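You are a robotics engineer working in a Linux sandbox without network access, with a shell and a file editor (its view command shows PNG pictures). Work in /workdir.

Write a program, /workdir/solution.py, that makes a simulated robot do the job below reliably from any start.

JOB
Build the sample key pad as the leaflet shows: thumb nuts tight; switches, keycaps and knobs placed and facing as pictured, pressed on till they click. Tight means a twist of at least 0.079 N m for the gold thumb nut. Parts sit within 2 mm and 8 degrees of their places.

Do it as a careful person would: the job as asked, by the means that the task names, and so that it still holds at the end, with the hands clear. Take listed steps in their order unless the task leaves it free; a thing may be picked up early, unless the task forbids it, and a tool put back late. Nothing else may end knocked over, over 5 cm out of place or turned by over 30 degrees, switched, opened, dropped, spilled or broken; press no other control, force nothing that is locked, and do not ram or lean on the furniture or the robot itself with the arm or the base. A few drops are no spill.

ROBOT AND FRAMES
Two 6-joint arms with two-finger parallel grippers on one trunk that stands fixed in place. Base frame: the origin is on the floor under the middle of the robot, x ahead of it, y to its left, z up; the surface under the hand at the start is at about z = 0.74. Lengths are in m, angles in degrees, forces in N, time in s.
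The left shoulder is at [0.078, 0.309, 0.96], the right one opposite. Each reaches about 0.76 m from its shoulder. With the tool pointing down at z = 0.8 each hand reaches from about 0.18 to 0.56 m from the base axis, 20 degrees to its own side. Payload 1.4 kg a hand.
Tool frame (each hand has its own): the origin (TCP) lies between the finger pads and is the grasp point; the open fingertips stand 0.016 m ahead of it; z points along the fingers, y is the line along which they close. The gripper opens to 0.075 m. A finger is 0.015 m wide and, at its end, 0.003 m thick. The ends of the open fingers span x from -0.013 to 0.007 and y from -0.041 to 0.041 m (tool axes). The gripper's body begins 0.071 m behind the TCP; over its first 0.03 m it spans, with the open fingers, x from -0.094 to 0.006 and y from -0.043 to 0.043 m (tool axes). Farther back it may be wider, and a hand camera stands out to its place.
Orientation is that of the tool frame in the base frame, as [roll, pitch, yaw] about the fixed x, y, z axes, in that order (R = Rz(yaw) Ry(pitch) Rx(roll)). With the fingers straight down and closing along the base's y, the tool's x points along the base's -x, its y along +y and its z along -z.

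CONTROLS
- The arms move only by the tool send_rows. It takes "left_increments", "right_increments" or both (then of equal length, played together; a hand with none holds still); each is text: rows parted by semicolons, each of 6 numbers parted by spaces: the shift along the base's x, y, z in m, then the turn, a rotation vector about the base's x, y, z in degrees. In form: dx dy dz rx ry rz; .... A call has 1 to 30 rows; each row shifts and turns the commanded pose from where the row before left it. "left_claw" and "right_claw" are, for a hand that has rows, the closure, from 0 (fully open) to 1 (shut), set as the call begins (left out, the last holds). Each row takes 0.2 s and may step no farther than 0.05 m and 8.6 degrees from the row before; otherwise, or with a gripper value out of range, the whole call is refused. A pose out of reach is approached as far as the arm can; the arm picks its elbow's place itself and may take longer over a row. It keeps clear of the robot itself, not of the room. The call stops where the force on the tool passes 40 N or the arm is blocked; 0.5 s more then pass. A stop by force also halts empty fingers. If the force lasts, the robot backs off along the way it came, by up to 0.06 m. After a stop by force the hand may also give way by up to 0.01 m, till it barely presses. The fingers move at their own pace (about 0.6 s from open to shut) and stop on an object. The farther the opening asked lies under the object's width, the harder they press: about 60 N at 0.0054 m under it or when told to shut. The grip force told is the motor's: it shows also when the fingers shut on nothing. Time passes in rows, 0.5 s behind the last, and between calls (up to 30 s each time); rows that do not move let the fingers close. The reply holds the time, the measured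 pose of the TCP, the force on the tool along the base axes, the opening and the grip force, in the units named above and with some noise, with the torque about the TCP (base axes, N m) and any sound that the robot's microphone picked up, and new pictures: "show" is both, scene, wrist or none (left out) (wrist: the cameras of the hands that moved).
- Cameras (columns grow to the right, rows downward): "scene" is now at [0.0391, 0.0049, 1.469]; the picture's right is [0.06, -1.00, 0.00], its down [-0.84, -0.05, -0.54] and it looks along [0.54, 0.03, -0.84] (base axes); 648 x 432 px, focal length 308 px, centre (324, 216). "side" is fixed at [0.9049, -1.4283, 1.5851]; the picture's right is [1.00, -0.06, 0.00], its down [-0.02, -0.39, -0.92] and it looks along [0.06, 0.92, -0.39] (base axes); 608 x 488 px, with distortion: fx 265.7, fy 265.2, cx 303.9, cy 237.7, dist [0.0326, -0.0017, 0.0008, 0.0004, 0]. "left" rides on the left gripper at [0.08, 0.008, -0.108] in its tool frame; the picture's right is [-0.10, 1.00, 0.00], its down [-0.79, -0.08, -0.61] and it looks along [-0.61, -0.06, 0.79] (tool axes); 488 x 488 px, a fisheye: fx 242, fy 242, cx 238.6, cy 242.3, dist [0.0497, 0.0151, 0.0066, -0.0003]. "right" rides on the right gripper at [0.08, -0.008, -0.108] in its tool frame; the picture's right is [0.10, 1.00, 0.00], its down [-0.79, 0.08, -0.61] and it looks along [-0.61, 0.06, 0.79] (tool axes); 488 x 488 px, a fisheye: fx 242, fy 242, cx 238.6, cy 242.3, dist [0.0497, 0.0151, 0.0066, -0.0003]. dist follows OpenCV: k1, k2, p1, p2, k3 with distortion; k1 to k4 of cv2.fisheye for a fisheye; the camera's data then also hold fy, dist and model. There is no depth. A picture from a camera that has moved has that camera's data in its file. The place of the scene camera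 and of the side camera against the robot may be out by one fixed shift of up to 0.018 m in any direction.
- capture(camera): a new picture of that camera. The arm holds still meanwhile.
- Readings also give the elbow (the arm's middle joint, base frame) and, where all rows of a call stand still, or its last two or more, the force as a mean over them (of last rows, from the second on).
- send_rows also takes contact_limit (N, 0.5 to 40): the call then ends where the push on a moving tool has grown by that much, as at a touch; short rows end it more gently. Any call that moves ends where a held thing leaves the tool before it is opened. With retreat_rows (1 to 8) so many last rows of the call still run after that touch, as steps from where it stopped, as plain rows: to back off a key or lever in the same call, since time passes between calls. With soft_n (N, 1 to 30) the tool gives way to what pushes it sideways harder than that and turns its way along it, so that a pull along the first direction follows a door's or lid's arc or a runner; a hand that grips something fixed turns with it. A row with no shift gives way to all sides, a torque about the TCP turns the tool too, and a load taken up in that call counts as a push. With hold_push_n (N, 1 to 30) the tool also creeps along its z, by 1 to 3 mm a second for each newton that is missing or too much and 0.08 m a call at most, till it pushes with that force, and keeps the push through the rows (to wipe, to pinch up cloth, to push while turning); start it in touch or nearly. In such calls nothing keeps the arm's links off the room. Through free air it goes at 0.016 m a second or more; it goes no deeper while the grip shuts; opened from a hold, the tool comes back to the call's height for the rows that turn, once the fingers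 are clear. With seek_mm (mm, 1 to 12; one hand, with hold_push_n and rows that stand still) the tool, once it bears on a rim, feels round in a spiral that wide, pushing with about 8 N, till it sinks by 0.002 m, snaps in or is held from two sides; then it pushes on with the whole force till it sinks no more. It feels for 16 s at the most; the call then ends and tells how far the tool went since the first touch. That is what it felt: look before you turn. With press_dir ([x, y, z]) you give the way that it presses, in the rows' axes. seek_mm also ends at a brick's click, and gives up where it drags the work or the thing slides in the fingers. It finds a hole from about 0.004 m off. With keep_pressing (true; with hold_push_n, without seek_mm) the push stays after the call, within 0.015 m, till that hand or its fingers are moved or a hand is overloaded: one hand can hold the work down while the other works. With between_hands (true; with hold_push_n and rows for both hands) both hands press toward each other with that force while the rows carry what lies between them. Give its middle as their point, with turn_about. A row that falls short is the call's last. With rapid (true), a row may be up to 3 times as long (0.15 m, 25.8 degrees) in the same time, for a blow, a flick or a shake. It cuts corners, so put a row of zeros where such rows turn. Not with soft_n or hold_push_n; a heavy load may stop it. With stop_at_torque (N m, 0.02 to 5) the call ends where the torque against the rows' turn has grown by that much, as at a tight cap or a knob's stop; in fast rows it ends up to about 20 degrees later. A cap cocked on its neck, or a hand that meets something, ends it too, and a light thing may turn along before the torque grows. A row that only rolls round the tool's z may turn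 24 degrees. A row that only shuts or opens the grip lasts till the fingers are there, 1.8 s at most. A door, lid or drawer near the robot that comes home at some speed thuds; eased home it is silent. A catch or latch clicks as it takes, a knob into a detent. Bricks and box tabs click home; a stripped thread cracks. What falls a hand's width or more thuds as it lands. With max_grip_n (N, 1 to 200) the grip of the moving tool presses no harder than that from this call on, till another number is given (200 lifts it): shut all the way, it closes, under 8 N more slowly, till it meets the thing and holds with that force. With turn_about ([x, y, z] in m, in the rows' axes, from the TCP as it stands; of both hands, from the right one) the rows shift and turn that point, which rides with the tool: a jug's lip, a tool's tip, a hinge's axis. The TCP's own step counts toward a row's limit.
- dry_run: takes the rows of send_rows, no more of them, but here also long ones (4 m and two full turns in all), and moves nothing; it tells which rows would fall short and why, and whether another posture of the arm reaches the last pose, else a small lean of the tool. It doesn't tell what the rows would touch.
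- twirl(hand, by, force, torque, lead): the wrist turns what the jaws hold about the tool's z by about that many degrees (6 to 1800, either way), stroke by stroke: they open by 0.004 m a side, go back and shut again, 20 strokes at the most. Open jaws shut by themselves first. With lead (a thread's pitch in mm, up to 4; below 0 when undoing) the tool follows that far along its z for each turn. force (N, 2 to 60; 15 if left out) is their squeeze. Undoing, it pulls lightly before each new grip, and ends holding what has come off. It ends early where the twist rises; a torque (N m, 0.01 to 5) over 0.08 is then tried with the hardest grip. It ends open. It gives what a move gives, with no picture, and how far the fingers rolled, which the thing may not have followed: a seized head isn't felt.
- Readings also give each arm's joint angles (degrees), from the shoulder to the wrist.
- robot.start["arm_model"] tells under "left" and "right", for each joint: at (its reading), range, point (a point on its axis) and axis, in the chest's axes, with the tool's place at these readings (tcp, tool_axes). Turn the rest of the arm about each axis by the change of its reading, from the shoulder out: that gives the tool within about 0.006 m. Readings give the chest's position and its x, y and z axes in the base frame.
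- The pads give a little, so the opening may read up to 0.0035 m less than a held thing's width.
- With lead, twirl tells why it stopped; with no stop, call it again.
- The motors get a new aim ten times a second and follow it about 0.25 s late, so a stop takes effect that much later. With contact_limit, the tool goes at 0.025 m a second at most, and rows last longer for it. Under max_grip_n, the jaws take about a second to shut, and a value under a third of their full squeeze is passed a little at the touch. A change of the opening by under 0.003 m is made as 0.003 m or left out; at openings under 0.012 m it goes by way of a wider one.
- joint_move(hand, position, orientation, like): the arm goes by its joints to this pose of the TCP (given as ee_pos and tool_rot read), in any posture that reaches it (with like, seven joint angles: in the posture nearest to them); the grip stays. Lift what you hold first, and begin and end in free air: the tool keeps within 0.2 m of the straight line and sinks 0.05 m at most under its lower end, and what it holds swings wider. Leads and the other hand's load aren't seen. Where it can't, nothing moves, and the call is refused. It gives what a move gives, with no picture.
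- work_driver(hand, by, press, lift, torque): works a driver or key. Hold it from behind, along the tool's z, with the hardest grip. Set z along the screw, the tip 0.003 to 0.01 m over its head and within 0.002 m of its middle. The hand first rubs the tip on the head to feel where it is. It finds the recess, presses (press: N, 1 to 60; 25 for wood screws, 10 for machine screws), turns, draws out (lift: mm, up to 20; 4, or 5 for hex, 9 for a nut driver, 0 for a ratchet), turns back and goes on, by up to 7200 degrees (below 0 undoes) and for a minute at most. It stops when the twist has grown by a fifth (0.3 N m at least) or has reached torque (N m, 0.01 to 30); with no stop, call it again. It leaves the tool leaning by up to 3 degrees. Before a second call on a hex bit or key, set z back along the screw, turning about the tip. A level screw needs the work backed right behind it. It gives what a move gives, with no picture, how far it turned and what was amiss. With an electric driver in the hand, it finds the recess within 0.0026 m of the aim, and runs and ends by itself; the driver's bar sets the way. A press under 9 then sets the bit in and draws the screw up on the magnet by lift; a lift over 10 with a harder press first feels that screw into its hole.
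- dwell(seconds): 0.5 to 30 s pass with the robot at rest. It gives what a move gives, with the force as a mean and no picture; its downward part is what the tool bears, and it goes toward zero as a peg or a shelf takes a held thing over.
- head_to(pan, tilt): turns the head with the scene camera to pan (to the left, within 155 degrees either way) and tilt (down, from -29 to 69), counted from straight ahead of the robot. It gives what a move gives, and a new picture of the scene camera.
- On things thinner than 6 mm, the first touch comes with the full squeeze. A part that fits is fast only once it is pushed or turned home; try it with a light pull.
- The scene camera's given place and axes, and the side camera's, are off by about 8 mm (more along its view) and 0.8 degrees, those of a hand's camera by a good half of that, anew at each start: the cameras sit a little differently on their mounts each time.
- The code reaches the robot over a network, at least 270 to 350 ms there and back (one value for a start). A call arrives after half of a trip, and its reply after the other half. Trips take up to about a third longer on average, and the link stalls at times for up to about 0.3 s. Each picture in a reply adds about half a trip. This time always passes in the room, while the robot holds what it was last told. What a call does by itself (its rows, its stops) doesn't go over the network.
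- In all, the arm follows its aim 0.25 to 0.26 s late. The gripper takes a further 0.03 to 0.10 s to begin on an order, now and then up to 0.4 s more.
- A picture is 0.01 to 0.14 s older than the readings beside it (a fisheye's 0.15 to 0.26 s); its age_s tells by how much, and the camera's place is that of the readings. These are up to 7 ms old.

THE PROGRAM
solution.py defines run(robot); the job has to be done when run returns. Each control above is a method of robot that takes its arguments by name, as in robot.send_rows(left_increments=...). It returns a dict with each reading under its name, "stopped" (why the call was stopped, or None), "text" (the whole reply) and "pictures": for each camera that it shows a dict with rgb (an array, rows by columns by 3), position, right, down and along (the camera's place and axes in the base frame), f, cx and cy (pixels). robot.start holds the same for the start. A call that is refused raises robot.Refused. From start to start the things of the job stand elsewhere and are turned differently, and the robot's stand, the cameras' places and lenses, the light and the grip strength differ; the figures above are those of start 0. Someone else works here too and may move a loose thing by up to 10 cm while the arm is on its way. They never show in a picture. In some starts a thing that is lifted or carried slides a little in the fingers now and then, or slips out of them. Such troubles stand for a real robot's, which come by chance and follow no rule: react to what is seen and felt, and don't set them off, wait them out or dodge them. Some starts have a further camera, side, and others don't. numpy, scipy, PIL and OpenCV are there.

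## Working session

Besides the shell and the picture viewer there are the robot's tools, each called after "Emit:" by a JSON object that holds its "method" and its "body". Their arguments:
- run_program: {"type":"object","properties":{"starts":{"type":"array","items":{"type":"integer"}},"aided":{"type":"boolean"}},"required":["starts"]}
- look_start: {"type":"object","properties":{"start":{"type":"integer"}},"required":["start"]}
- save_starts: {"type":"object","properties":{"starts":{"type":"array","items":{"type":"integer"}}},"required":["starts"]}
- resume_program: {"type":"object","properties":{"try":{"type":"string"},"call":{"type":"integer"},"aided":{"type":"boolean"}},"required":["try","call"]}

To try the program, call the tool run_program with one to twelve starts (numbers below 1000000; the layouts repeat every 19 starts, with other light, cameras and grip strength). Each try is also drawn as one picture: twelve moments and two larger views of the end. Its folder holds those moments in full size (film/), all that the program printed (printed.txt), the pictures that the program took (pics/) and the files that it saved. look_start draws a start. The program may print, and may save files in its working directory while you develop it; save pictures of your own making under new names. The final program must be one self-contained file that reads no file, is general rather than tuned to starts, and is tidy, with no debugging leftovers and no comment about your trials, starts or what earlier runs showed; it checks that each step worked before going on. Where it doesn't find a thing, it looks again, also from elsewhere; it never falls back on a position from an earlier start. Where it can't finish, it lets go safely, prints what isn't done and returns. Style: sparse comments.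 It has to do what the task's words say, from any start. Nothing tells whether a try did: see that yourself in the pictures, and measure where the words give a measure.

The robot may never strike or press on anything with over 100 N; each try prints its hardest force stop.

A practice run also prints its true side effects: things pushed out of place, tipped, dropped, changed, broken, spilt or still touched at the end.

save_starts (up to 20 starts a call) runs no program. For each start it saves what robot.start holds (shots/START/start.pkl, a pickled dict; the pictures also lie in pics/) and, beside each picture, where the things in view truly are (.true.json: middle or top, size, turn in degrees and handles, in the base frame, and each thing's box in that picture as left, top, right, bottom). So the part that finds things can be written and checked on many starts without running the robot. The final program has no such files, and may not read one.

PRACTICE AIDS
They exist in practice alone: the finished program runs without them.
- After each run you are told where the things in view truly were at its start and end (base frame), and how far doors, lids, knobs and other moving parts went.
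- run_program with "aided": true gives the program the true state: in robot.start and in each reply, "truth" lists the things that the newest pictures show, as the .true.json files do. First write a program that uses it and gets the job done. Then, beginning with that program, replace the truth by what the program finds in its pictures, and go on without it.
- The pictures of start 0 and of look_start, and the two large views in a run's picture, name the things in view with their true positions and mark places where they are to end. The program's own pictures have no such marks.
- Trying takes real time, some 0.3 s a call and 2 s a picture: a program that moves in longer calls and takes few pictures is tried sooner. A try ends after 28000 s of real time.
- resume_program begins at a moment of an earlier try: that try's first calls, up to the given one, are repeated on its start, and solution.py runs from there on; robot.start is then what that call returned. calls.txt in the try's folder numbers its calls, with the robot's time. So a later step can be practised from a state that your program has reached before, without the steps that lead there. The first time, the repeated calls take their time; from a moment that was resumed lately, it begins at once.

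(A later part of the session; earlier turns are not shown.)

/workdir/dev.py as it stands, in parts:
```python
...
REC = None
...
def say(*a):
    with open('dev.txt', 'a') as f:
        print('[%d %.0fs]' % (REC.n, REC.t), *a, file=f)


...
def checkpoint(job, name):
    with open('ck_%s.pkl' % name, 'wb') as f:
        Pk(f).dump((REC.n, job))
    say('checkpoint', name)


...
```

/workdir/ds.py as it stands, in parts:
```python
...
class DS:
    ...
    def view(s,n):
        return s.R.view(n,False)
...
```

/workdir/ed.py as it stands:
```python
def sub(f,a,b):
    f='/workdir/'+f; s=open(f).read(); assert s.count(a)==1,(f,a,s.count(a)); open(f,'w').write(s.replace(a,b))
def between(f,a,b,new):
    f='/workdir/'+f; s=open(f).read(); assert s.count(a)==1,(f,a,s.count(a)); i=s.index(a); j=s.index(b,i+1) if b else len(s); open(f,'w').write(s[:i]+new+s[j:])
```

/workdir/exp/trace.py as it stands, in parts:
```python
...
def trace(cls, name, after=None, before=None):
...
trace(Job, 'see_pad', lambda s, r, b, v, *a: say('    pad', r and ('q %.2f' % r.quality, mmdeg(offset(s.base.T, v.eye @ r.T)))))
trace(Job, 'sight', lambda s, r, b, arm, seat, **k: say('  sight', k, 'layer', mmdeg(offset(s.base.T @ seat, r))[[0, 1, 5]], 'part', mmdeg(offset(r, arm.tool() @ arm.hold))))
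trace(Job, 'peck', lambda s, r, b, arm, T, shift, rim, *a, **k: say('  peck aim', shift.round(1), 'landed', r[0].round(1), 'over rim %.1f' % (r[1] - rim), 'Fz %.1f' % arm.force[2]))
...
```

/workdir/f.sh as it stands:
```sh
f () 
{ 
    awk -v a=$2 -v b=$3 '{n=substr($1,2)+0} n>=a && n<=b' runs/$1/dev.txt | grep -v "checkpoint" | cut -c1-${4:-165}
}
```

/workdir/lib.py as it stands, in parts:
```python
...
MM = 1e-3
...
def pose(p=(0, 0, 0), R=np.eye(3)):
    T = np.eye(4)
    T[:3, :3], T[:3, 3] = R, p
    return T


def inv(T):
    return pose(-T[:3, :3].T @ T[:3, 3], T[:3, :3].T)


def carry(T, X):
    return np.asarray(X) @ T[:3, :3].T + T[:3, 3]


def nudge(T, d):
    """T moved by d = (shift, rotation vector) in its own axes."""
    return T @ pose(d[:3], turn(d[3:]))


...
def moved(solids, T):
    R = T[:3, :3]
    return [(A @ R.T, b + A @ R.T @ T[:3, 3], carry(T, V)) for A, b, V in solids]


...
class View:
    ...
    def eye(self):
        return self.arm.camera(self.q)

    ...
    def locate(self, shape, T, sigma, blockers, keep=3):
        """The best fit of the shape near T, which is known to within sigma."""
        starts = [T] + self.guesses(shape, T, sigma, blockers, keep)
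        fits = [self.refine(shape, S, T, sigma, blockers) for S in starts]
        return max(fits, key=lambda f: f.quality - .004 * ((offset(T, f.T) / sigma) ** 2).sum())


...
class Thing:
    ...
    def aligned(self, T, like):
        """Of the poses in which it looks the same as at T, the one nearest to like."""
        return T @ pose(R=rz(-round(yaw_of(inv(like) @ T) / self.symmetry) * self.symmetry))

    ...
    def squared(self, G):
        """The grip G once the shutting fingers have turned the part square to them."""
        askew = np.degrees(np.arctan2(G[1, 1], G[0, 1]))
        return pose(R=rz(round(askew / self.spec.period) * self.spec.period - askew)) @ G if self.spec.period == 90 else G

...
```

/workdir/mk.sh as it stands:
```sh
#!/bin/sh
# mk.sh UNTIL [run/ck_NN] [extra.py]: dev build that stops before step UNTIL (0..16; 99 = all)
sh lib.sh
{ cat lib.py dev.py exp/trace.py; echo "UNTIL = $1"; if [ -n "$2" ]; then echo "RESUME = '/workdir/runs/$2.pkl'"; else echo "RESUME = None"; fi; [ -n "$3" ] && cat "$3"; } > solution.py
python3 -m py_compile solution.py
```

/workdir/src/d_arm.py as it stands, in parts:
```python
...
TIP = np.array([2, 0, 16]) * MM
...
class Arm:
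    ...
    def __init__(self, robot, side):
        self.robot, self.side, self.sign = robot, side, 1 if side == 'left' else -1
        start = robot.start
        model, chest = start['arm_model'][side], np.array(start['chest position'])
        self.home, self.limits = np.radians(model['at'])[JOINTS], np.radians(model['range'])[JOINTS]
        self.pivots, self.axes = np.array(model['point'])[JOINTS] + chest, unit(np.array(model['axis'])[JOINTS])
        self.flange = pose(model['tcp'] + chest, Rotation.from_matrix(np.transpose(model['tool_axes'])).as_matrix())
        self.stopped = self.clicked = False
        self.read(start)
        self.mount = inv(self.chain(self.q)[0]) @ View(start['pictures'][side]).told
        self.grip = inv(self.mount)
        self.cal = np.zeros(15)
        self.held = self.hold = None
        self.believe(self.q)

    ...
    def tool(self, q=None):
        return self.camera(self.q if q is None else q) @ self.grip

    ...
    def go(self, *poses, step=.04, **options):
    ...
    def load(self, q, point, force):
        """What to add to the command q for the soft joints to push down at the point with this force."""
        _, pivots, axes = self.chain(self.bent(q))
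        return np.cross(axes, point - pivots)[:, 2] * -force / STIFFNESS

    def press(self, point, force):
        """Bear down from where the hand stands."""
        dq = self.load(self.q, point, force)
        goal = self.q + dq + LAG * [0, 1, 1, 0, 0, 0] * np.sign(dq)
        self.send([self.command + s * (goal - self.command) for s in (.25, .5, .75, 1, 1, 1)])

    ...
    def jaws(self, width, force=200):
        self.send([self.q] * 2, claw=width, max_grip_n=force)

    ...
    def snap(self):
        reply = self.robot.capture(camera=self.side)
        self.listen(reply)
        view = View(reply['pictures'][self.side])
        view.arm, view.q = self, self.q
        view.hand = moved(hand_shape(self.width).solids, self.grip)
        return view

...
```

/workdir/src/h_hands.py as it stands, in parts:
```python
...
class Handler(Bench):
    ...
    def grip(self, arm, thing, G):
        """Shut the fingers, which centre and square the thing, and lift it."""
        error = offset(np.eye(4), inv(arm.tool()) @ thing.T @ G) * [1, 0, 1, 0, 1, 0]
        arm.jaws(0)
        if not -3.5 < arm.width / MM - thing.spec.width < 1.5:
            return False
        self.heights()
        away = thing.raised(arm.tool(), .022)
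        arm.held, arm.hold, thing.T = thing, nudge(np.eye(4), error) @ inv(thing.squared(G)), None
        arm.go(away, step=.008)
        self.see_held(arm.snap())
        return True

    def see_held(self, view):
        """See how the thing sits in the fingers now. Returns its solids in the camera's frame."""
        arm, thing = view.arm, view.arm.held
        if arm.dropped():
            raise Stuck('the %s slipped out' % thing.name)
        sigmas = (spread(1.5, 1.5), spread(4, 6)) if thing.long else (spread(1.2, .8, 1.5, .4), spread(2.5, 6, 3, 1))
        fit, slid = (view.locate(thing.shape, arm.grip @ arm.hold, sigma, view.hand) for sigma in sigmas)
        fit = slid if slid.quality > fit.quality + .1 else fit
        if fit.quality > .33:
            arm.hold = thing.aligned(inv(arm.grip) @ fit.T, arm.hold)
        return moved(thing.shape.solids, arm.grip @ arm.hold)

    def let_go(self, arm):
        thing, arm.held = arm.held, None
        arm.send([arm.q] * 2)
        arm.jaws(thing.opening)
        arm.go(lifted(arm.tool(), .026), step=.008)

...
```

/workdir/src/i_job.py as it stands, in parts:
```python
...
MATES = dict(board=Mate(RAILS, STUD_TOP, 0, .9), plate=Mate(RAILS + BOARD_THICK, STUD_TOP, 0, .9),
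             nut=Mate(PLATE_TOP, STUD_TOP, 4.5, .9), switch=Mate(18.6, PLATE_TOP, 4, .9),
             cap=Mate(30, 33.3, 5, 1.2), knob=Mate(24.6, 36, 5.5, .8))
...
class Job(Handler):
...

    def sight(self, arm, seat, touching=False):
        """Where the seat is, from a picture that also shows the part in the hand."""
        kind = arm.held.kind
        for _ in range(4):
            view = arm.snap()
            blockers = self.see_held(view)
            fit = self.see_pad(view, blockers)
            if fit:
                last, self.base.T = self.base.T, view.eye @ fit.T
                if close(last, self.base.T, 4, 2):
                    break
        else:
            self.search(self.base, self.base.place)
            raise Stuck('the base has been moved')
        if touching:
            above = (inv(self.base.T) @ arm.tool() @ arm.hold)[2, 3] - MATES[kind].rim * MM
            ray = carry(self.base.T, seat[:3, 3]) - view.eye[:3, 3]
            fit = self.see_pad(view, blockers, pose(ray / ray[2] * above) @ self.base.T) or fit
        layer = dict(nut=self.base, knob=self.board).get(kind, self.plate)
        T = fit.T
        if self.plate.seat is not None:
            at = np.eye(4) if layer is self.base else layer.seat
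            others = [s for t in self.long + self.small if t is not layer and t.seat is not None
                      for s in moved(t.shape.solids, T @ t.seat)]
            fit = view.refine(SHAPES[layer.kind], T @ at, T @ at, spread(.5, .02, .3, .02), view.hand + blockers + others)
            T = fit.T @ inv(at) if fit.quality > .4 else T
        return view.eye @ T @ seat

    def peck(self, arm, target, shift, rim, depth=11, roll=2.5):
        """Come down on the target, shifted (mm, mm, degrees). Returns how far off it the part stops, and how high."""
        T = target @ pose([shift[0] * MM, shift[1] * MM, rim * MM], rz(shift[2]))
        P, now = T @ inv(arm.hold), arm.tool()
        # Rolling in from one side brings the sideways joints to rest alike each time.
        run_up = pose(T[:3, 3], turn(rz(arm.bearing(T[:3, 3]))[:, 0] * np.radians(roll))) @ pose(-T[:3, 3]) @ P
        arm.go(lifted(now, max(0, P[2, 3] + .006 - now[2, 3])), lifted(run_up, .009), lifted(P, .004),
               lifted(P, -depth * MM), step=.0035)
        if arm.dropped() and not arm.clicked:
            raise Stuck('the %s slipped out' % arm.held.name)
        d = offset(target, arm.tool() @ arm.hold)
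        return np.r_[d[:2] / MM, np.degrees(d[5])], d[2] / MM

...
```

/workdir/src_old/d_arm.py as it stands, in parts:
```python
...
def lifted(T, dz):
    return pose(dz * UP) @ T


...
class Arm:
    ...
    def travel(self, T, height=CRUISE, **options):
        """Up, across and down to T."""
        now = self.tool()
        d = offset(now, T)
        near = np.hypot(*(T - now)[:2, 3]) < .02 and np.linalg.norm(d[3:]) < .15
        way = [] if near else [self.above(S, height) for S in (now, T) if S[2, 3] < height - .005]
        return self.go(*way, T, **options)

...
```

```bash
cd /workdir; . ./f.sh; f 040_start48 305 400 150 | grep -v "held q\|    pad\|sight" | tail -62
```

```text
[305 813s]   peck aim [-0.5 -5.2  0. ] landed [ 0.  -5.5  0.1] over rim 0.0 Fz 5.3
[307 817s]   peck aim [ 0.8 -5.2  0. ] landed [ 0.2 -6.4 -0.1] over rim -0.0 Fz 5.0
[309 821s]   peck aim [ 0.1 -6.1  0. ] landed [-0.7 -6.9  0. ] over rim 0.7 Fz 6.4
[311 825s]   peck aim [ 0.6 -4.9  0. ] landed [ 0.2 -5.1 -0.1] over rim 0.4 Fz 6.4
[313 829s]   peck aim [-0.4 -4.3  0. ] landed [ 0.6 -4.1  0. ] over rim 0.7 Fz 6.0
[315 833s]   peck aim [-0.5 -5.1  0. ] landed [-1.6 -7.  -0.1] over rim 1.0 Fz 7.9
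[317 837s]   peck aim [-0.9 -5.2  0. ] landed [-0.4 -5.1  0.1] over rim 1.0 Fz 6.8
[318 837s] ROLL 0 mean [-0.04 -0.5  -0.7   0.57] std [0.7  0.65 1.07 0.49]
[319 841s]   peck aim [-0.7 -5.6  0. ] landed [-1.1 -7.8 -0.1] over rim 0.8 Fz 5.6
[321 845s]   peck aim [ 0.6 -5.5  0. ] landed [ 0.9 -6.9 -0.2] over rim 1.4 Fz 5.9
[323 849s]   peck aim [-0.  -3.8  0. ] landed [-0.1 -5.7 -0.2] over rim 1.1 Fz 6.7
[325 853s]   peck aim [ 1.1 -4.5  0. ] landed [ 1.3 -5.6 -0.1] over rim 1.5 Fz 6.3
[327 856s]   peck aim [ 0.1 -5.5  0. ] landed [ 0.1 -6.2 -0.2] over rim 1.4 Fz 6.7
[329 861s]   peck aim [-0.8 -3.9  0. ] landed [-0.2 -4.1 -0.3] over rim 1.5 Fz 6.8
[331 865s]   peck aim [ 0.  -5.9  0. ] landed [-0.9 -7.4 -0.2] over rim 1.4 Fz 7.1
[333 869s]   peck aim [ 0.3 -4.3  0. ] landed [ 1.2 -5.5 -0.1] over rim 1.3 Fz 7.6
[335 873s]   peck aim [ 0.3 -4.   0. ] landed [ 0.6 -5.2 -0.3] over rim 1.5 Fz 7.2
[336 873s] ROLL 2 mean [ 0.11 -1.27  0.46 -0.87] std [0.5  0.53 0.47 0.6 ]
[337 877s]   peck aim [-1.1 -4.9  0. ] landed [-1.2 -6.7 -0.4] over rim 1.6 Fz 7.8
[339 881s]   peck aim [-0.1 -6.1  0. ] landed [-0.1 -7.5 -0.2] over rim 1.5 Fz 6.4
[341 885s]   peck aim [ 0.3 -4.2  0. ] landed [ 1.2 -5.9 -0.2] over rim 1.7 Fz 7.5
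[343 888s]   peck aim [ 0.2 -5.6  0. ] landed [ 0.4 -8.  -0.4] over rim 1.7 Fz 7.8
[345 893s]   peck aim [ 0.8 -5.   0. ] landed [ 1.2 -6.3 -0.4] over rim 1.8 Fz 8.3
[347 896s]   peck aim [ 0.  -4.4  0. ] landed [ 0.9 -6.4 -0.5] over rim 1.8 Fz 7.9
[349 900s]   peck aim [-0.8 -4.2  0. ] landed [-0.6 -6.4 -0.2] over rim 1.6 Fz 6.7
[351 904s]   peck aim [ 0.4 -4.3  0. ] landed [ 2.2 -4.1 -0.3] over rim 2.0 Fz 5.9
[353 909s]   peck aim [-0.7 -4.3  0. ] landed [-0.8 -6.4 -0.3] over rim 1.8 Fz 6.7
[354 909s] ROLL 4 mean [ 0.46 -1.66  0.99 -1.24] std [0.57 0.76 0.57 0.78]
[355 913s]   peck aim [0. 0. 0.] landed [-0.6 -0.1  0. ] over rim 0.0 Fz 4.2
[357 916s]   peck aim [ 0.2 -0.1  0. ] landed [ 0.4 -0.6 -0.3] over rim 0.7 Fz 4.5
[359 920s]   peck aim [0.2 0.  0. ] landed [ 0.8 -1.5 -0.1] over rim 1.6 Fz 5.7
[361 924s]   peck aim [-0.4  1.   0. ] landed [-0.5  0.1  0. ] over rim -0.9 Fz 5.3
[363 928s]   peck aim [-0.1  0.9  0. ] landed [ 0.1  0.8 -0.1] over rim 0.7 Fz 5.3
[365 932s]   peck aim [-0.   0.5  0. ] landed [-0.7  0.1 -0.1] over rim -0.2 Fz 6.0
[367 936s]   peck aim [0.2 0.5 0. ] landed [-0.3  0.1 -0.2] over rim -0.2 Fz 4.5
[369 940s]   peck aim [0.4 0.4 0. ] landed [ 2.1 -0.7 -0.4] over rim 1.7 Fz 6.6
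[371 944s]   peck aim [-0.8  0.7  0. ] landed [-0.1  0.6  0. ] over rim -1.0 Fz 5.5
[373 948s]   peck aim [-0.6  0.5  0. ] landed [-0.4  0.  -0.3] over rim -0.2 Fz 6.2
[375 952s]   peck aim [-0.4  0.4  0. ] landed [-0.4  0.3  0.1] over rim -0.1 Fz 5.9
[377 956s]   peck aim [-0.2  0.4  0. ] landed [-0.3  0.3 -0.1] over rim -0.2 Fz 6.3
```

```bash
cd /workdir; python3 pk.py 040_start48 298 400 | cut -c1-110 | awk 'NR<8 || NR>56'; . ./f.sh; f 040_start48 298 330 150 | grep "held q" | cut -c1-90 | head -12
```

```text
298  sight {} layer [0. 0. 0.] part [-2.2 2.4 13.6 -0.1 0.5 0.7]  
299  peck aim [0. -5. 0.] ld [0. -5.8 -0.2] h -1.8 Fz 5.5  TRUE -1 8 4 yaw 359 tilt 0
300  sight T layer [0.2 0. -0.1] part [1.1 -7.9 3.6 -0.3 0.9 0. ]  
301  peck aim [0. -3.9 0. ] ld [0.7 -3.8 -0.1] h -0.5 Fz 6.2  TRUE 0 4 4 yaw 359 tilt 1
302  sight T layer [0.1 0.1 0.1] part [0.2 -3.1 3.8 0.1 0. -0. ]  
303  peck aim [-0.9 -3.9 0. ] ld [-1. -4.5 -0.2] h -0.3 Fz 7.1  TRUE 1 4 4 yaw 359 tilt 1
304  sight T layer [0.1 0.1 0.1] part [-1.3 -4.1 3.8 0.1 -0.1 -0.4]  
354  sight T layer [-0.5 -0.2 0. ] part [-0.2 -6.2 4.8 -0.5 -0.7 -0.6]  
355  peck aim [0. 0. 0.] ld [-0.6 -0.1 0. ] h 0.0 Fz 4.2  TRUE -1 -0 2 yaw 359 tilt 1
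356  sight T layer [0.1 0.1 0.1] part [-0.4 0.1 3.8 0. -0.5 -0.6]  
357  peck aim [0.2 -0.1 0. ] ld [0.4 -0.6 -0.3] h 0.7 Fz 4.5  TRUE -1 1 3 yaw 0 tilt 1
358  sight T layer [-0.1 -0. -0.1] part [0.1 -0.2 4.6 0.2 0. 0.6]  
359  peck aim [0.2 0. 0. ] ld [0.8 -1.5 -0.1] h 1.6 Fz 5.7  TRUE -2 2 4 yaw 359 tilt 0
360  sight T layer [-0.4 -0.1 -0.2] part [1.1 -1.9 5.2 -0.3 -0.5 -0.2]  
361  peck aim [-0.4 1. 0. ] ld [-0.5 0.1 0. ] h -0.9 Fz 5.3  TRUE -1 -0 2 yaw 359 tilt 0
362  sight T layer [0.1 0.1 0.1] part [-0.6 0.1 3.9 -0.2 0.9 -0.4]  
363  peck aim [-0.1 0.9 0. ] ld [0.1 0.8 -0.1] h 0.7 Fz 5.3  TRUE -1 -0 3 yaw 359 tilt 1
364  sight T layer [-0.1 0. -0.1] part [-0.1 0.8 4.5 -0.3 0. -0.1]  
365  peck aim [-0. 0.5 0. ] ld [-0.7 0.1 -0.1] h -0.2 Fz 6.0  TRUE -1 -0 2 yaw 359 tilt 1
366  sight T layer [0.1 0.1 0.1] part [-0.4 0.1 3.8 0.3 -0.4 -0.4]  
367  peck aim [0.2 0.5 0. ] ld [-0.3 0.1 -0.2] h -0.2 Fz 4.5  TRUE -1 -0 2 yaw 0 tilt 1
368  sight T layer [0.1 0.1 0.1] part [-0.3 0.1 3.8 0.1 -0.1 -0.2]  
369  peck aim [0.4 0.4 0. ] ld [2.1 -0.7 -0.4] h 1.7 Fz 6.6  TRUE -3 1 4 yaw 359 tilt 1
370  sight T layer [-0.4 -0.1 -0.1] part [2.3 -0.5 5. 0.2 -0.6 0.1]  
371  peck aim [-0.8 0.7 0. ] ld [-0.1 0.6 0. ] h -1.0 Fz 5.5  TRUE -1 -0 2 yaw 359 tilt 1
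372  sight T layer [0.1 0.1 0.1] part [-0.4 0.3 3.8 0.2 0.5 -0.2]  
373  peck aim [-0.6 0.5 0. ] ld [-0.4 0. -0.3] h -0.2 Fz 6.2  TRUE -1 -0 2 yaw 359 tilt 0
374  sight T layer [0.1 0.1 0.1] part [-0.5 0.2 3.9 0.2 -0.2 -0.4]  
375  peck aim [-0.4 0.4 0. ] ld [-0.4 0.3 0.1] h -0.1 Fz 5.9  TRUE -1 -0 2 yaw 0 tilt 0
376  sight T layer [0.1 0.1 0.1] part [-0.4 0.1 3.9 0.2 0.2 0.3]  
377  peck aim [-0.2 0.4 0. ] ld [-0.3 0.3 -0.1] h -0.2 Fz 6.3  TRUE -1 -0 2 yaw 359 tilt 0
378  sight T layer [0.1 0.1 0.1] part [-0.4 0.4 3.9 0.1 0. -0.3]  
[298 798s]     held q ['0.44', '0.49'] [-0.4  0.1  0.2  0.   0.7  0.1]
[300 802s]     held q ['0.50', '0.53'] [-0.2 -0.1  0.3 -0.4  0.5  0.5]
[302 806s]     held q ['0.48', '0.52'] [-0.2  0.1  0.2 -0.   0.3  0.2]
[304 810s]     held q ['0.48', '0.49'] [-0.  -0.   0.2  0.1 -0.2 -0.1]
[306 813s]     held q ['0.49', '0.51'] [-0.1 -0.   0.2 -0.1  0.1 -0.2]
[308 817s]     held q ['0.49', '0.52'] [-0.   0.   0.2 -0.1 -0.1 -0.2]
[310 821s]     held q ['0.50', '0.52'] [-0.2  0.   0.2 -0.1  0.4  0. ]
[312 825s]     held q ['0.54', '0.56'] [-0.1  0.   0.2  0.  -0.  -0.1]
[314 829s]     held q ['0.50', '0.51'] [-0.3 -0.   0.3 -0.2  0.3  0.2]
[316 833s]     held q ['0.53', '0.54'] [-0.   0.   0.1  0.1  0.2 -0. ]
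[318 837s]     held q ['0.53', '0.54'] [-0.2 -0.   0.2  0.1  0.1 -0.1]
[320 841s]     held q ['0.55', '0.56'] [ 0.  -0.   0.1 -0.1  0.1  0.2]
```

```bash
cd /workdir; cat > e.py <<'EOF'
from ed import *
sub('src/d_arm.py',"self.held = self.hold = None","self.held = self.hold = self.taken = None")
sub('src/h_hands.py',"""        arm.held, arm.hold, thing.T = thing, nudge(np.eye(4), error) @ inv(thing.squared(G)), None
""","""        arm.held, arm.clicked, thing.T = thing, False, None
        arm.hold = arm.taken = nudge(np.eye(4), error) @ inv(thing.squared(G))
""")
between('src/h_hands.py',"        fit, slid = (view.locate","        return moved(thing.shape.solids, arm.grip",'''        fit, slid = (view.locate(thing.shape, arm.grip @ arm.taken, sigma, view.hand) for sigma in sigmas)
        if slid.quality > max(fit.quality + .1, .33):
            arm.hold = arm.taken = thing.aligned(inv(arm.grip) @ slid.T, arm.hold)
        elif fit.quality > .33:
            arm.hold = thing.aligned(inv(arm.grip) @ fit.T, arm.hold)
''')
sub('src/i_job.py',"def sight(self, arm, seat, touching=False):\n        \"\"\"Where the seat is, from a picture that also shows the part in the hand.\"\"\"","def sight(self, arm, seat, height=None):\n        \"\"\"Where the seat is, from a picture that also shows the part in the hand, whose height over it may be known.\"\"\"")
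sub('src/i_job.py',"""        if touching:
            above = (inv(self.base.T) @ arm.tool() @ arm.hold)[2, 3] - MATES[kind].rim * MM
""","""        if height is not None:
            above = (inv(self.base.T @ seat) @ arm.tool() @ arm.hold)[2, 3] - height * MM
""")
sub('src/i_job.py',"depth=11, roll=2.5","depth=11, roll=2")
sub('exp/trace.py',"lambda s, r, b, arm, seat, **k: say('  sight', k,","lambda s, r, b, arm, seat, h=None: say('  sight', '' if h is None else 'T',")
EOF
python3 e.py; cat > exp/x1.py <<'EOF'


def tr(key='red key'):
    t = [t for t in REC.truth if key in t['name']]
    return [(x['centre'], x['yaw'], x['tilt'], x['foot_top_z']) for x in t]


def press_on(self, arm, seat):
    mate = MATES['switch']; rim = mate.rim - mate.home
    self.travel(arm, self.base.T @ seat @ pose([0, 0, (rim + 14) * MM]) @ inv(arm.hold))
    target = self.sight(arm, seat)
    across = np.r_[(inv(seat)[:3, :3] @ [0, 5, 0])[:2], 0]
    self.peck(arm, target, across, rim)
    target = self.sight(arm, seat, rim)
    bias = np.zeros(3)
    for k in range(12):
        ld, h = self.peck(arm, target, bias, rim)
        if h < rim - 1.4:
            break
        bias[:2] -= .5 * ld[:2]
        target = self.sight(arm, seat, h)
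    else:
        raise KeyboardInterrupt
    checkpoint(self, 'in')
    arm.press((arm.tool() @ arm.hold)[:3, 3], 10)
    arm.snap()
    thing = arm.held
    P = arm.tool()
    top = (P @ arm.hold @ pose([0, 0, .0147]))[:3, 3]
    self.let_go(arm)
    arm.snap(); say('released', tr())
    arm.jaws(0)
    P = pose(top - P[:3, :3] @ TIP, P[:3, :3])
    arm.go(lifted(P, .008), lifted(P, -.008), step=.0035)
    arm.snap(); say('on top', tr(), (carry(arm.tool(), TIP) - top) / MM)
    for f in (10, 18, 24, 29, 33):
        arm.press(top, f)
        arm.snap(); say('   ', tr(), arm.clicked)
        if arm.clicked or arm.stopped:
            break
    raise KeyboardInterrupt


Job.press_on = press_on
EOF
sh mk.sh 99 039_start48/ck_05 exp/x1.py
```

```text
(no output)
```

Emit:
{"method": "resume_program", "body": {"try": "039_start48", "call": 269, "aided": true}}

```text
start 48: the program ran to its end; ended at 822 s after 44 calls; force stops 0; side effects: wkey red is still touched; picture: runs/041_start48/film.png
truly, at the start (base frame, m): key pad base middle [0.562, 0.149, 0.755], turned 52.0 degrees; key pad board middle [0.389, 0.433, 0.753], turned 103.0 degrees; switch plate middle [0.501, 0.375, 0.754], turned -97.0 degrees; gold thumb nut middle [0.312, 0.065, 0.747], turned 51.0 degrees; plain silver knob middle [0.429, 0.125, 0.748], turned 80.0 degrees; gold thumb nut middle [0.443, 0.219, 0.747], turned 11.0 degrees; plain silver knob middle [0.501, -0.102, 0.748], turned 78.0 degrees; red key switch middle [0.625, -0.009, 0.748], turned -154.0 degrees; brown key switch middle [0.496, -0.171, 0.748], turned -72.0 degrees; blue key switch middle [0.59, -0.008, 0.748], turned -82.0 degrees; yellow key switch middle [0.429, 0.17, 0.748], turned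 53.0 degrees; white back keycap middle [0.56, 0.027, 0.745], turned -98.0 degrees; green play keycap middle [0.308, -0.062, 0.745], turned -168.0 degrees; orange pause keycap middle [0.448, -0.217, 0.745], turned -64.0 degrees; grey skip keycap middle [0.517, -0.018, 0.745], turned 70.0 degrees; corroded grey battery middle [0.56, -0.41, 0.766], turned -90.0 degrees
truly, at the end (base frame, m): key pad base middle [0.357, -0.003, 0.755], turned 90.0 degrees; key pad board middle [0.357, -0.003, 0.766], turned 90.0 degrees; switch plate middle [0.357, -0.004, 0.76], turned 90.0 degrees; gold thumb nut middle [0.357, -0.088, 0.77], turned 4.0 degrees; gold thumb nut middle [0.357, 0.082, 0.77], turned 61.0 degrees; plain silver knob middle [0.501, -0.102, 0.748], turned 78.0 degrees; red key switch middle [0.357, -0.062, 0.766], turned 90.0 degrees; brown key switch middle [0.496, -0.171, 0.748], turned -72.0 degrees; blue key switch middle [0.59, -0.008, 0.748], turned -82.0 degrees; yellow key switch middle [0.429, 0.17, 0.748], turned 53.0 degrees; white back keycap middle [0.56, 0.027, 0.745], turned -98.0 degrees; green play keycap middle [0.308, -0.062, 0.745], turned -168.0 degrees; orange pause keycap middle [0.448, -0.217, 0.745], turned -64.0 degrees; grey skip keycap middle [0.517, -0.018, 0.745], turned 70.0 degrees; battery cover middle [0.445, -0.615, 0.82], turned -90.0 degrees; red thumb nut middle [0.445, -0.672, 0.842], turned -90.0 degrees
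calls 313 pictures 17 sim 820.7 real 92
```

```bash
cd /workdir; . ./f.sh; f 041_start48 297 400 150 | grep -v "held q\|    pad" | tail -42
```

```text
[297 796s]   sight T layer [0.1 0.  0. ] part [ 1.  -7.3  3.8  0.1  0.6  0. ]
[298 801s]   peck aim [0. 0. 0.] landed [ 1.2 -0.1 -0.2] over rim -3.8 Fz 3.7
[299 803s]   press 10 Fz 10.5 moved [-1.7 -0.7 -1.5]
[304 808s] released [([0.357, -0.061, 0.767], 91.0, 0, [0.759, 0.774])]
[307 812s] on top [([0.357, -0.062, 0.767], 91.0, 0, [0.759, 0.774])] [-0.75  1.06  3.46]
[308 815s]   press 10 Fz 11.9 moved [-0.3  0.3 -1. ]
[309 815s]     [([0.357, -0.062, 0.767], 91.0, 0, [0.759, 0.774])] False
[310 818s]   press 18 Fz 19.2 moved [-0.2  0.5 -1.7]
[311 818s]     [([0.357, -0.061, 0.767], 91.0, 1, [0.759, 0.774])] False
[312 821s]    >> send_rows heard: snap
[312 821s]   press 24 Fz 24.6 moved [-0.5 -0.3 -2.2]
[313 821s]     [([0.357, -0.062, 0.766], 90.0, 0, [0.758, 0.773])] True
```

```bash
cd /workdir
for r in 48 49; do python3 pk.py 039_start$r 0 175 | cut -c1-110 | sed -n '/STEP board/,/STEP nut/p' | head -22; done
```

```text
58 === STEP board None 0  
89 bearings right [-1.15 0.32 0.52 3.46 -0.09 -2.24] missing [] sightings 99 m 
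100  sight {} layer [0. 0. 0.] part [-0.3 -45.3 24.1 -0.6 0.3 0.4]  
102  peck aim [0. 0. 0.] ld [0.2 -0.3 0.1] h -6.2 Fz 0.9  TRUE 1 0 9 yaw 0 tilt 1
110 === STEP plate None 0  
122  sight {} layer [0. 0. 0.] part [-2. 43.7 25.4 0.2 0.8 0.7]  
124  peck aim [0. 0. 0.] ld [0.7 0.2 -0.2] h -2.6 Fz 4.5  TRUE 1 2 8 yaw 359 tilt 3
125  peck aim [-0.8 -0.1 0.1] ld [0.6 1. -0.1] h -2.3 Fz 1.2  TRUE 1 2 8 yaw 0 tilt 3
126  peck aim [-1.5 -1. 0.1] ld [-0.5 -0.1 0. ] h -2.8 Fz 1.3  TRUE -0 1 8 yaw 0 tilt 3
127  peck aim [-1. -1.2 0.4] ld [-0.3 -0.4 0.4] h -3.2 Fz 2.9  TRUE -0 1 7 yaw 0 tilt 4
128  peck aim [-0.3 -1.2 -0. ] ld [0.7 -0.2 -0.2] h -3.3 Fz 2.6  TRUE 1 1 6 yaw 359 tilt 4
131  sight {} layer [0. 0. 0.] part [1.4 47. 21.3 0.4 3.8 -0.7]  
131  STUCK the left arm cannot reach there  
139 === STEP plate None 0  
151  sight {} layer [0. 0. 0.] part [-0.5 46. 25.2 0.4 0.3 0.1]  
153  peck aim [0. 0. 0.] ld [0.4 0.8 -0.1] h -1.6 Fz 4.2  TRUE 2 1 12 yaw 0 tilt 1
154  peck aim [-0.3 -0.6 0.1] ld [-0.8 0.7 0.2] h -2.0 Fz 5.5  TRUE 1 1 12 yaw 1 tilt 1
155  peck aim [0.3 -1.3 -0. ] ld [-0.1 -0.3 -0.1] h -1.8 Fz 4.7  TRUE 2 1 12 yaw 0 tilt 0
156  peck aim [0.7 -1.4 -0. ] ld [0.8 -1.6 -0.1] h -1.6 Fz 7.1  TRUE 3 -1 12 yaw 0 tilt 1
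157  peck aim [-0. -0.5 0.1] ld [-0. 0.2 0.3] h -2.5 Fz 4.3  TRUE 1 0 12 yaw 1 tilt 1
160  sight {} layer [0. 0. 0.] part [-0.2 44.5 27.2 0.2 -0.2 -0.4]  
162  peck aim [-0.4 -1. -0.2] ld [0.3 -0.1 -0.2] h -1.2 Fz 4.6  TRUE 1 1 12 yaw 0 tilt 1
72 === STEP board None 0  
103 bearings right [0.93 -0.32 1.28 -0. 0.05 -1.54] missing [] sightings 88 mis 
114  sight {} layer [0. 0. 0.] part [1.8 46.5 31.4 0.9 0.4 0.1]  
116  peck aim [0. 0. 0.] ld [-1.1 0.1 0. ] h 2.8 Fz 7.5  TRUE -3 -1 14 yaw 0 tilt 2
117  peck aim [0.7 -0. -0. ] ld [-0.6 -0.8 0. ] h 2.6 Fz 6.5  TRUE -2 -1 14 yaw 0 tilt 2
118  peck aim [1.4 0.4 0. ] ld [1.4 1. -0.1] h -7.4 Fz 0.1  TRUE 0 0 3 yaw 0 tilt 2
126  STUCK the board does not sit right  
126 === STEP board None 0  
136  sight {} layer [0. 0. 0.] part [0.2 -42.8 26.3 -0.3 -0.5 -0.3]  
138  peck aim [0. 0. 0.] ld [-0.3 0.9 -0.1] h -6.8 Fz -0.5  TRUE -0 -1 9 yaw 0 tilt 1
146  STUCK the board does not sit right  
146 === STEP board None 0  
156  sight {} layer [0. 0. 0.] part [-1. -45.5 27.7 -0.5 -0.1 -0.3]  
158  peck aim [0. 0. 0.] ld [0.8 -0.1 0.1] h -0.8 Fz 4.7  TRUE 3 -1 14 yaw 0 tilt 0
159  peck aim [-0.8 0. -0.1] ld [-1. -0.6 0.1] h -0.4 Fz 3.5  TRUE 2 -2 14 yaw 0 tilt 0
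160  peck aim [-0.1 0.6 -0.2] ld [0. 0.6 -0.3] h -0.4 Fz 3.8  TRUE 2 -0 14 yaw 0 tilt 0
161  peck aim [-0.2 -0. 0.1] ld [-1.8 -0.6 0.3] h -2.0 Fz 1.9  TRUE -0 -1 13 yaw 1 tilt 1
162  peck aim [0.9 0.4 -0.1] ld [0.3 -0.8 -0.3] h -0.4 Fz 3.4  TRUE 2 -1 14 yaw 0 tilt 0
165  sight {} layer [0. 0. 0.] part [-0.5 -44.8 27.6 0.1 -0.2 -0.2]  
167  peck aim [0.6 1.3 0.1] ld [2.4 2.3 0.3] h -0.8 Fz 4.9  TRUE 5 2 14 yaw 1 tilt 0
168  peck aim [-0.4 0.4 0.1] ld [-1.2 -1.1 0. ] h -0.0 Fz 4.2  TRUE 1 -2 15 yaw 0 tilt 1
169  peck aim [0.7 1.3 0.1] ld [0.1 0.9 0.1] h -0.9 Fz 4.0  TRUE 3 -0 14 yaw 0 tilt 0
```

```bash
cd /workdir; . ./f.sh; python3 sm.py 039 14 | sed -n '/start 47/,/start 48/p' | cut -c1-170 | tail -n +2 | head -16; f 039_start47 30 75 190 | head -50
```

```text
      [73 193s] STUCK the left arm cannot reach there 
      [81 210s] >> send_rows stopped in row 8 (left hand): the force on the tool passed its limit at 40 N (the readi 
      [82 211s] STUCK the left arm was stopped on its way 
      [158 364s] STUCK the board does not sit right x6
      [285 591s] STOPPED the board does not sit right 
start 48 (L10) 3382s BAD 10 [('plain silver knob', array([127., -73.,  -7.]), -10.0, 0), ('plain silver knob', array([-100., -145.,   -7.]), -12.0, 0), ('orange pause key
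[47 122s] bearings left [-0.06  0.41  0.27  5.74 -0.78 -2.25] missing ['white cap'] sightings 84 misfit [ 6.11 25.8 ]
[47 122s] === STEP base None 0
[47 122s] site [ 0.32 -0.03] -95.0 ['brown switch']
[47 122s] plan brown switch tilt 0 left at [360.  14. 764.] swing -26 tilt 0 clash 0 via left at [406. -17. 762.] swing -107 tilt 0
[52 146s]   confirm brown switch True pics 4 q 0.18 moved [   3.6    0.4   13.8  117.7 -125.1  -30.9]
[52 146s] plan brown switch tilt 158 left at [349.  14. 759.] swing -117 tilt 30 clash 0 via left at [401. -22. 758.] swing 85 tilt 52
[55 158s]   confirm brown switch True pics 2 q 0.66 moved [ 1.4  0.5  0.1 12.2  6.5 -5. ]
[55 158s] plan brown switch tilt 172 left at [350.  15. 759.] swing -114 tilt 30 clash 0 via left at [414.  -9. 759.] swing -84 tilt 47
[57 163s]   confirm brown switch True pics 1 q 0.72 moved [ 0.8 -0.5 -0.2  3.9 -2.1  0.6]
[59 166s]   grip miss [ 0.5  0.  -2.3] q 0.58
[62 170s]     held q ['0.65', '0.74'] [-0.   0.2 -0.2  0.5 -0.3  0.7]
[62 170s]   grip True w 14.7 off [ 0.2  0.1  2.  -0.  -2.6  0.8]
[64 176s]     held q ['0.63', '0.68'] [ 0.1  0.1 -0.   0.  -0.2  0.3]
[69 184s]   confirm brown switch True pics 1 q 0.69 moved [-0.9 -0.9  1.3  1.2  0.8 -1. ]
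[69 184s]   put brown switch [-0.  -1.1  1.9  1.2 -7.2 -0.9]
[69 184s] site [ 0.32 -0.03] -95.0 []
[69 184s] plan base tilt 0 left at [505.  81. 758.] swing -63 tilt 0 clash 0 direct
[71 190s]   confirm base True pics 1 q 0.81 moved [ 0.8  2.8 -0.5 -1.2  0.2  0.1]
[73 193s]   STUCK the left arm cannot reach there
[73 193s] === STEP base None 0
[73 193s] site [ 0.32 -0.03] -95.0 []
[73 193s] plan base tilt 1 left at [514.  80. 759.] swing -64 tilt 14 clash 0 direct
```

```bash
cd /workdir; . ./f.sh; f 039_start47 74 92 260; python3 - <<'EOF'
import pickle,numpy as np
L=pickle.load(open('/workdir/runs/039_start47/log.pkl','rb'))[1]
for e in L[69:84]:
    r=e[3]
    if 'left_ee_pos' in r: print(e[0],e[1],r['left_ee_pos'],r['left_tool_rot'],r['left_joint angles'][3],r['left_ft_force'],r['left_width'],e[2].get('left_increments','').count(';')+1)
    for t in r.get('truth') or []:
        if 'base' in t['name']: print('      ',t['centre'],t['yaw'],t['tilt'])
EOF
```

```text
[77 200s]   confirm base True pics 2 q 0.79 moved [-4.6 -7.3  1.1  0.1 -0.4 -0.1]
[77 200s] plan base tilt 1 left at [507.  81. 759.] swing -63 tilt 1 clash 0 direct
[80 205s]   confirm base True pics 2 q 0.82 moved [ 4.5  3.  -1.8 -0.5  0.7 -0.1]
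[81 210s]    >> send_rows stopped in row 8 (left hand): the force on the tool passed its limit at 40 N (the readings are from after the stop); the commanded pose is now the measured one
[82 211s]   STUCK the left arm was stopped on its way
[82 211s] === STEP base None 0
[82 211s] site [ 0.32 -0.03] -90.0 []
[82 211s] plan base tilt 1 left at [510.  80. 758.] swing -64 tilt 14 clash 0 direct
[86 215s]   confirm base True pics 3 q 0.79 moved [-3.  -1.   3.5  1.  -1.   0.2]
[88 220s]   grip miss [-0.8  0.2  1.5] q 0.75
[91 224s]     held q ['0.73', '0.73'] [-0.1 -0.  -0.   0.2  0.2 -0.1]
[91 224s]   grip True w 48.8 off [-0.  -0.1 -1.5 -0.2 -0.1  0.1]
70 send_rows [0.5254, 0.071, 0.7887] [174.5, 2.2, 92.6] 40.9 [-2.1, 1.2, 0.0] 0.0658 17
       [0.53, 0.085, 0.755] -90.0 0
       [0.53, 0.085, 0.755] -90.0 0
72 send_rows [0.5322, 0.0667, 0.7639] [175.0, 2.1, 92.4] 32.9 [0.7, 0.2, 0.9] 0.0658 8
       [0.53, 0.085, 0.755] -90.0 0
       [0.53, 0.085, 0.755] -90.0 0
74 send_rows [0.5366, 0.0704, 0.7807] [176.5, 16.1, 91.6] 51.0 [2.7, -0.6, -0.1] 0.0658 12
       [0.53, 0.085, 0.755] -90.0 0
75 dwell [0.5347, 0.0716, 0.7786] [177.0, 15.8, 91.7] 51.5 [2.2, -1.2, -1.1] 0.0658 1
       [0.53, 0.085, 0.755] -90.0 0
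       [0.53, 0.085, 0.755] -90.0 0
       [0.53, 0.085, 0.755] -90.0 0
78 send_rows [0.5253, 0.0715, 0.7866] [176.1, 1.6, 92.3] 34.4 [-1.9, 1.6, -0.3] 0.0658 10
       [0.53, 0.085, 0.755] -90.0 0
       [0.53, 0.085, 0.755] -90.0 0
       [0.53, 0.085, 0.755] -90.0 0
81 send_rows [0.5447, 0.0603, 0.7927] [169.0, -0.9, 91.5] 30.5 [1.2, -2.2, -1.1] 0.0658 8
       [0.53, 0.085, 0.755] -90.0 0
82 joint_move [0.542, 0.0608, 0.7865] [169.6, -1.1, 91.4] 31.3 [0.1, -0.1, -0.6] 0.0658 1
       [0.53, 0.085, 0.755] -90.0 0
83 send_rows [0.5343, 0.07, 0.7828] [176.4, 15.9, 91.2] 52.4 [2.3, -1.6, -0.6] 0.0658 11
       [0.53, 0.085, 0.755] -90.0 0
       [0.53, 0.085, 0.755] -90.0 0
```

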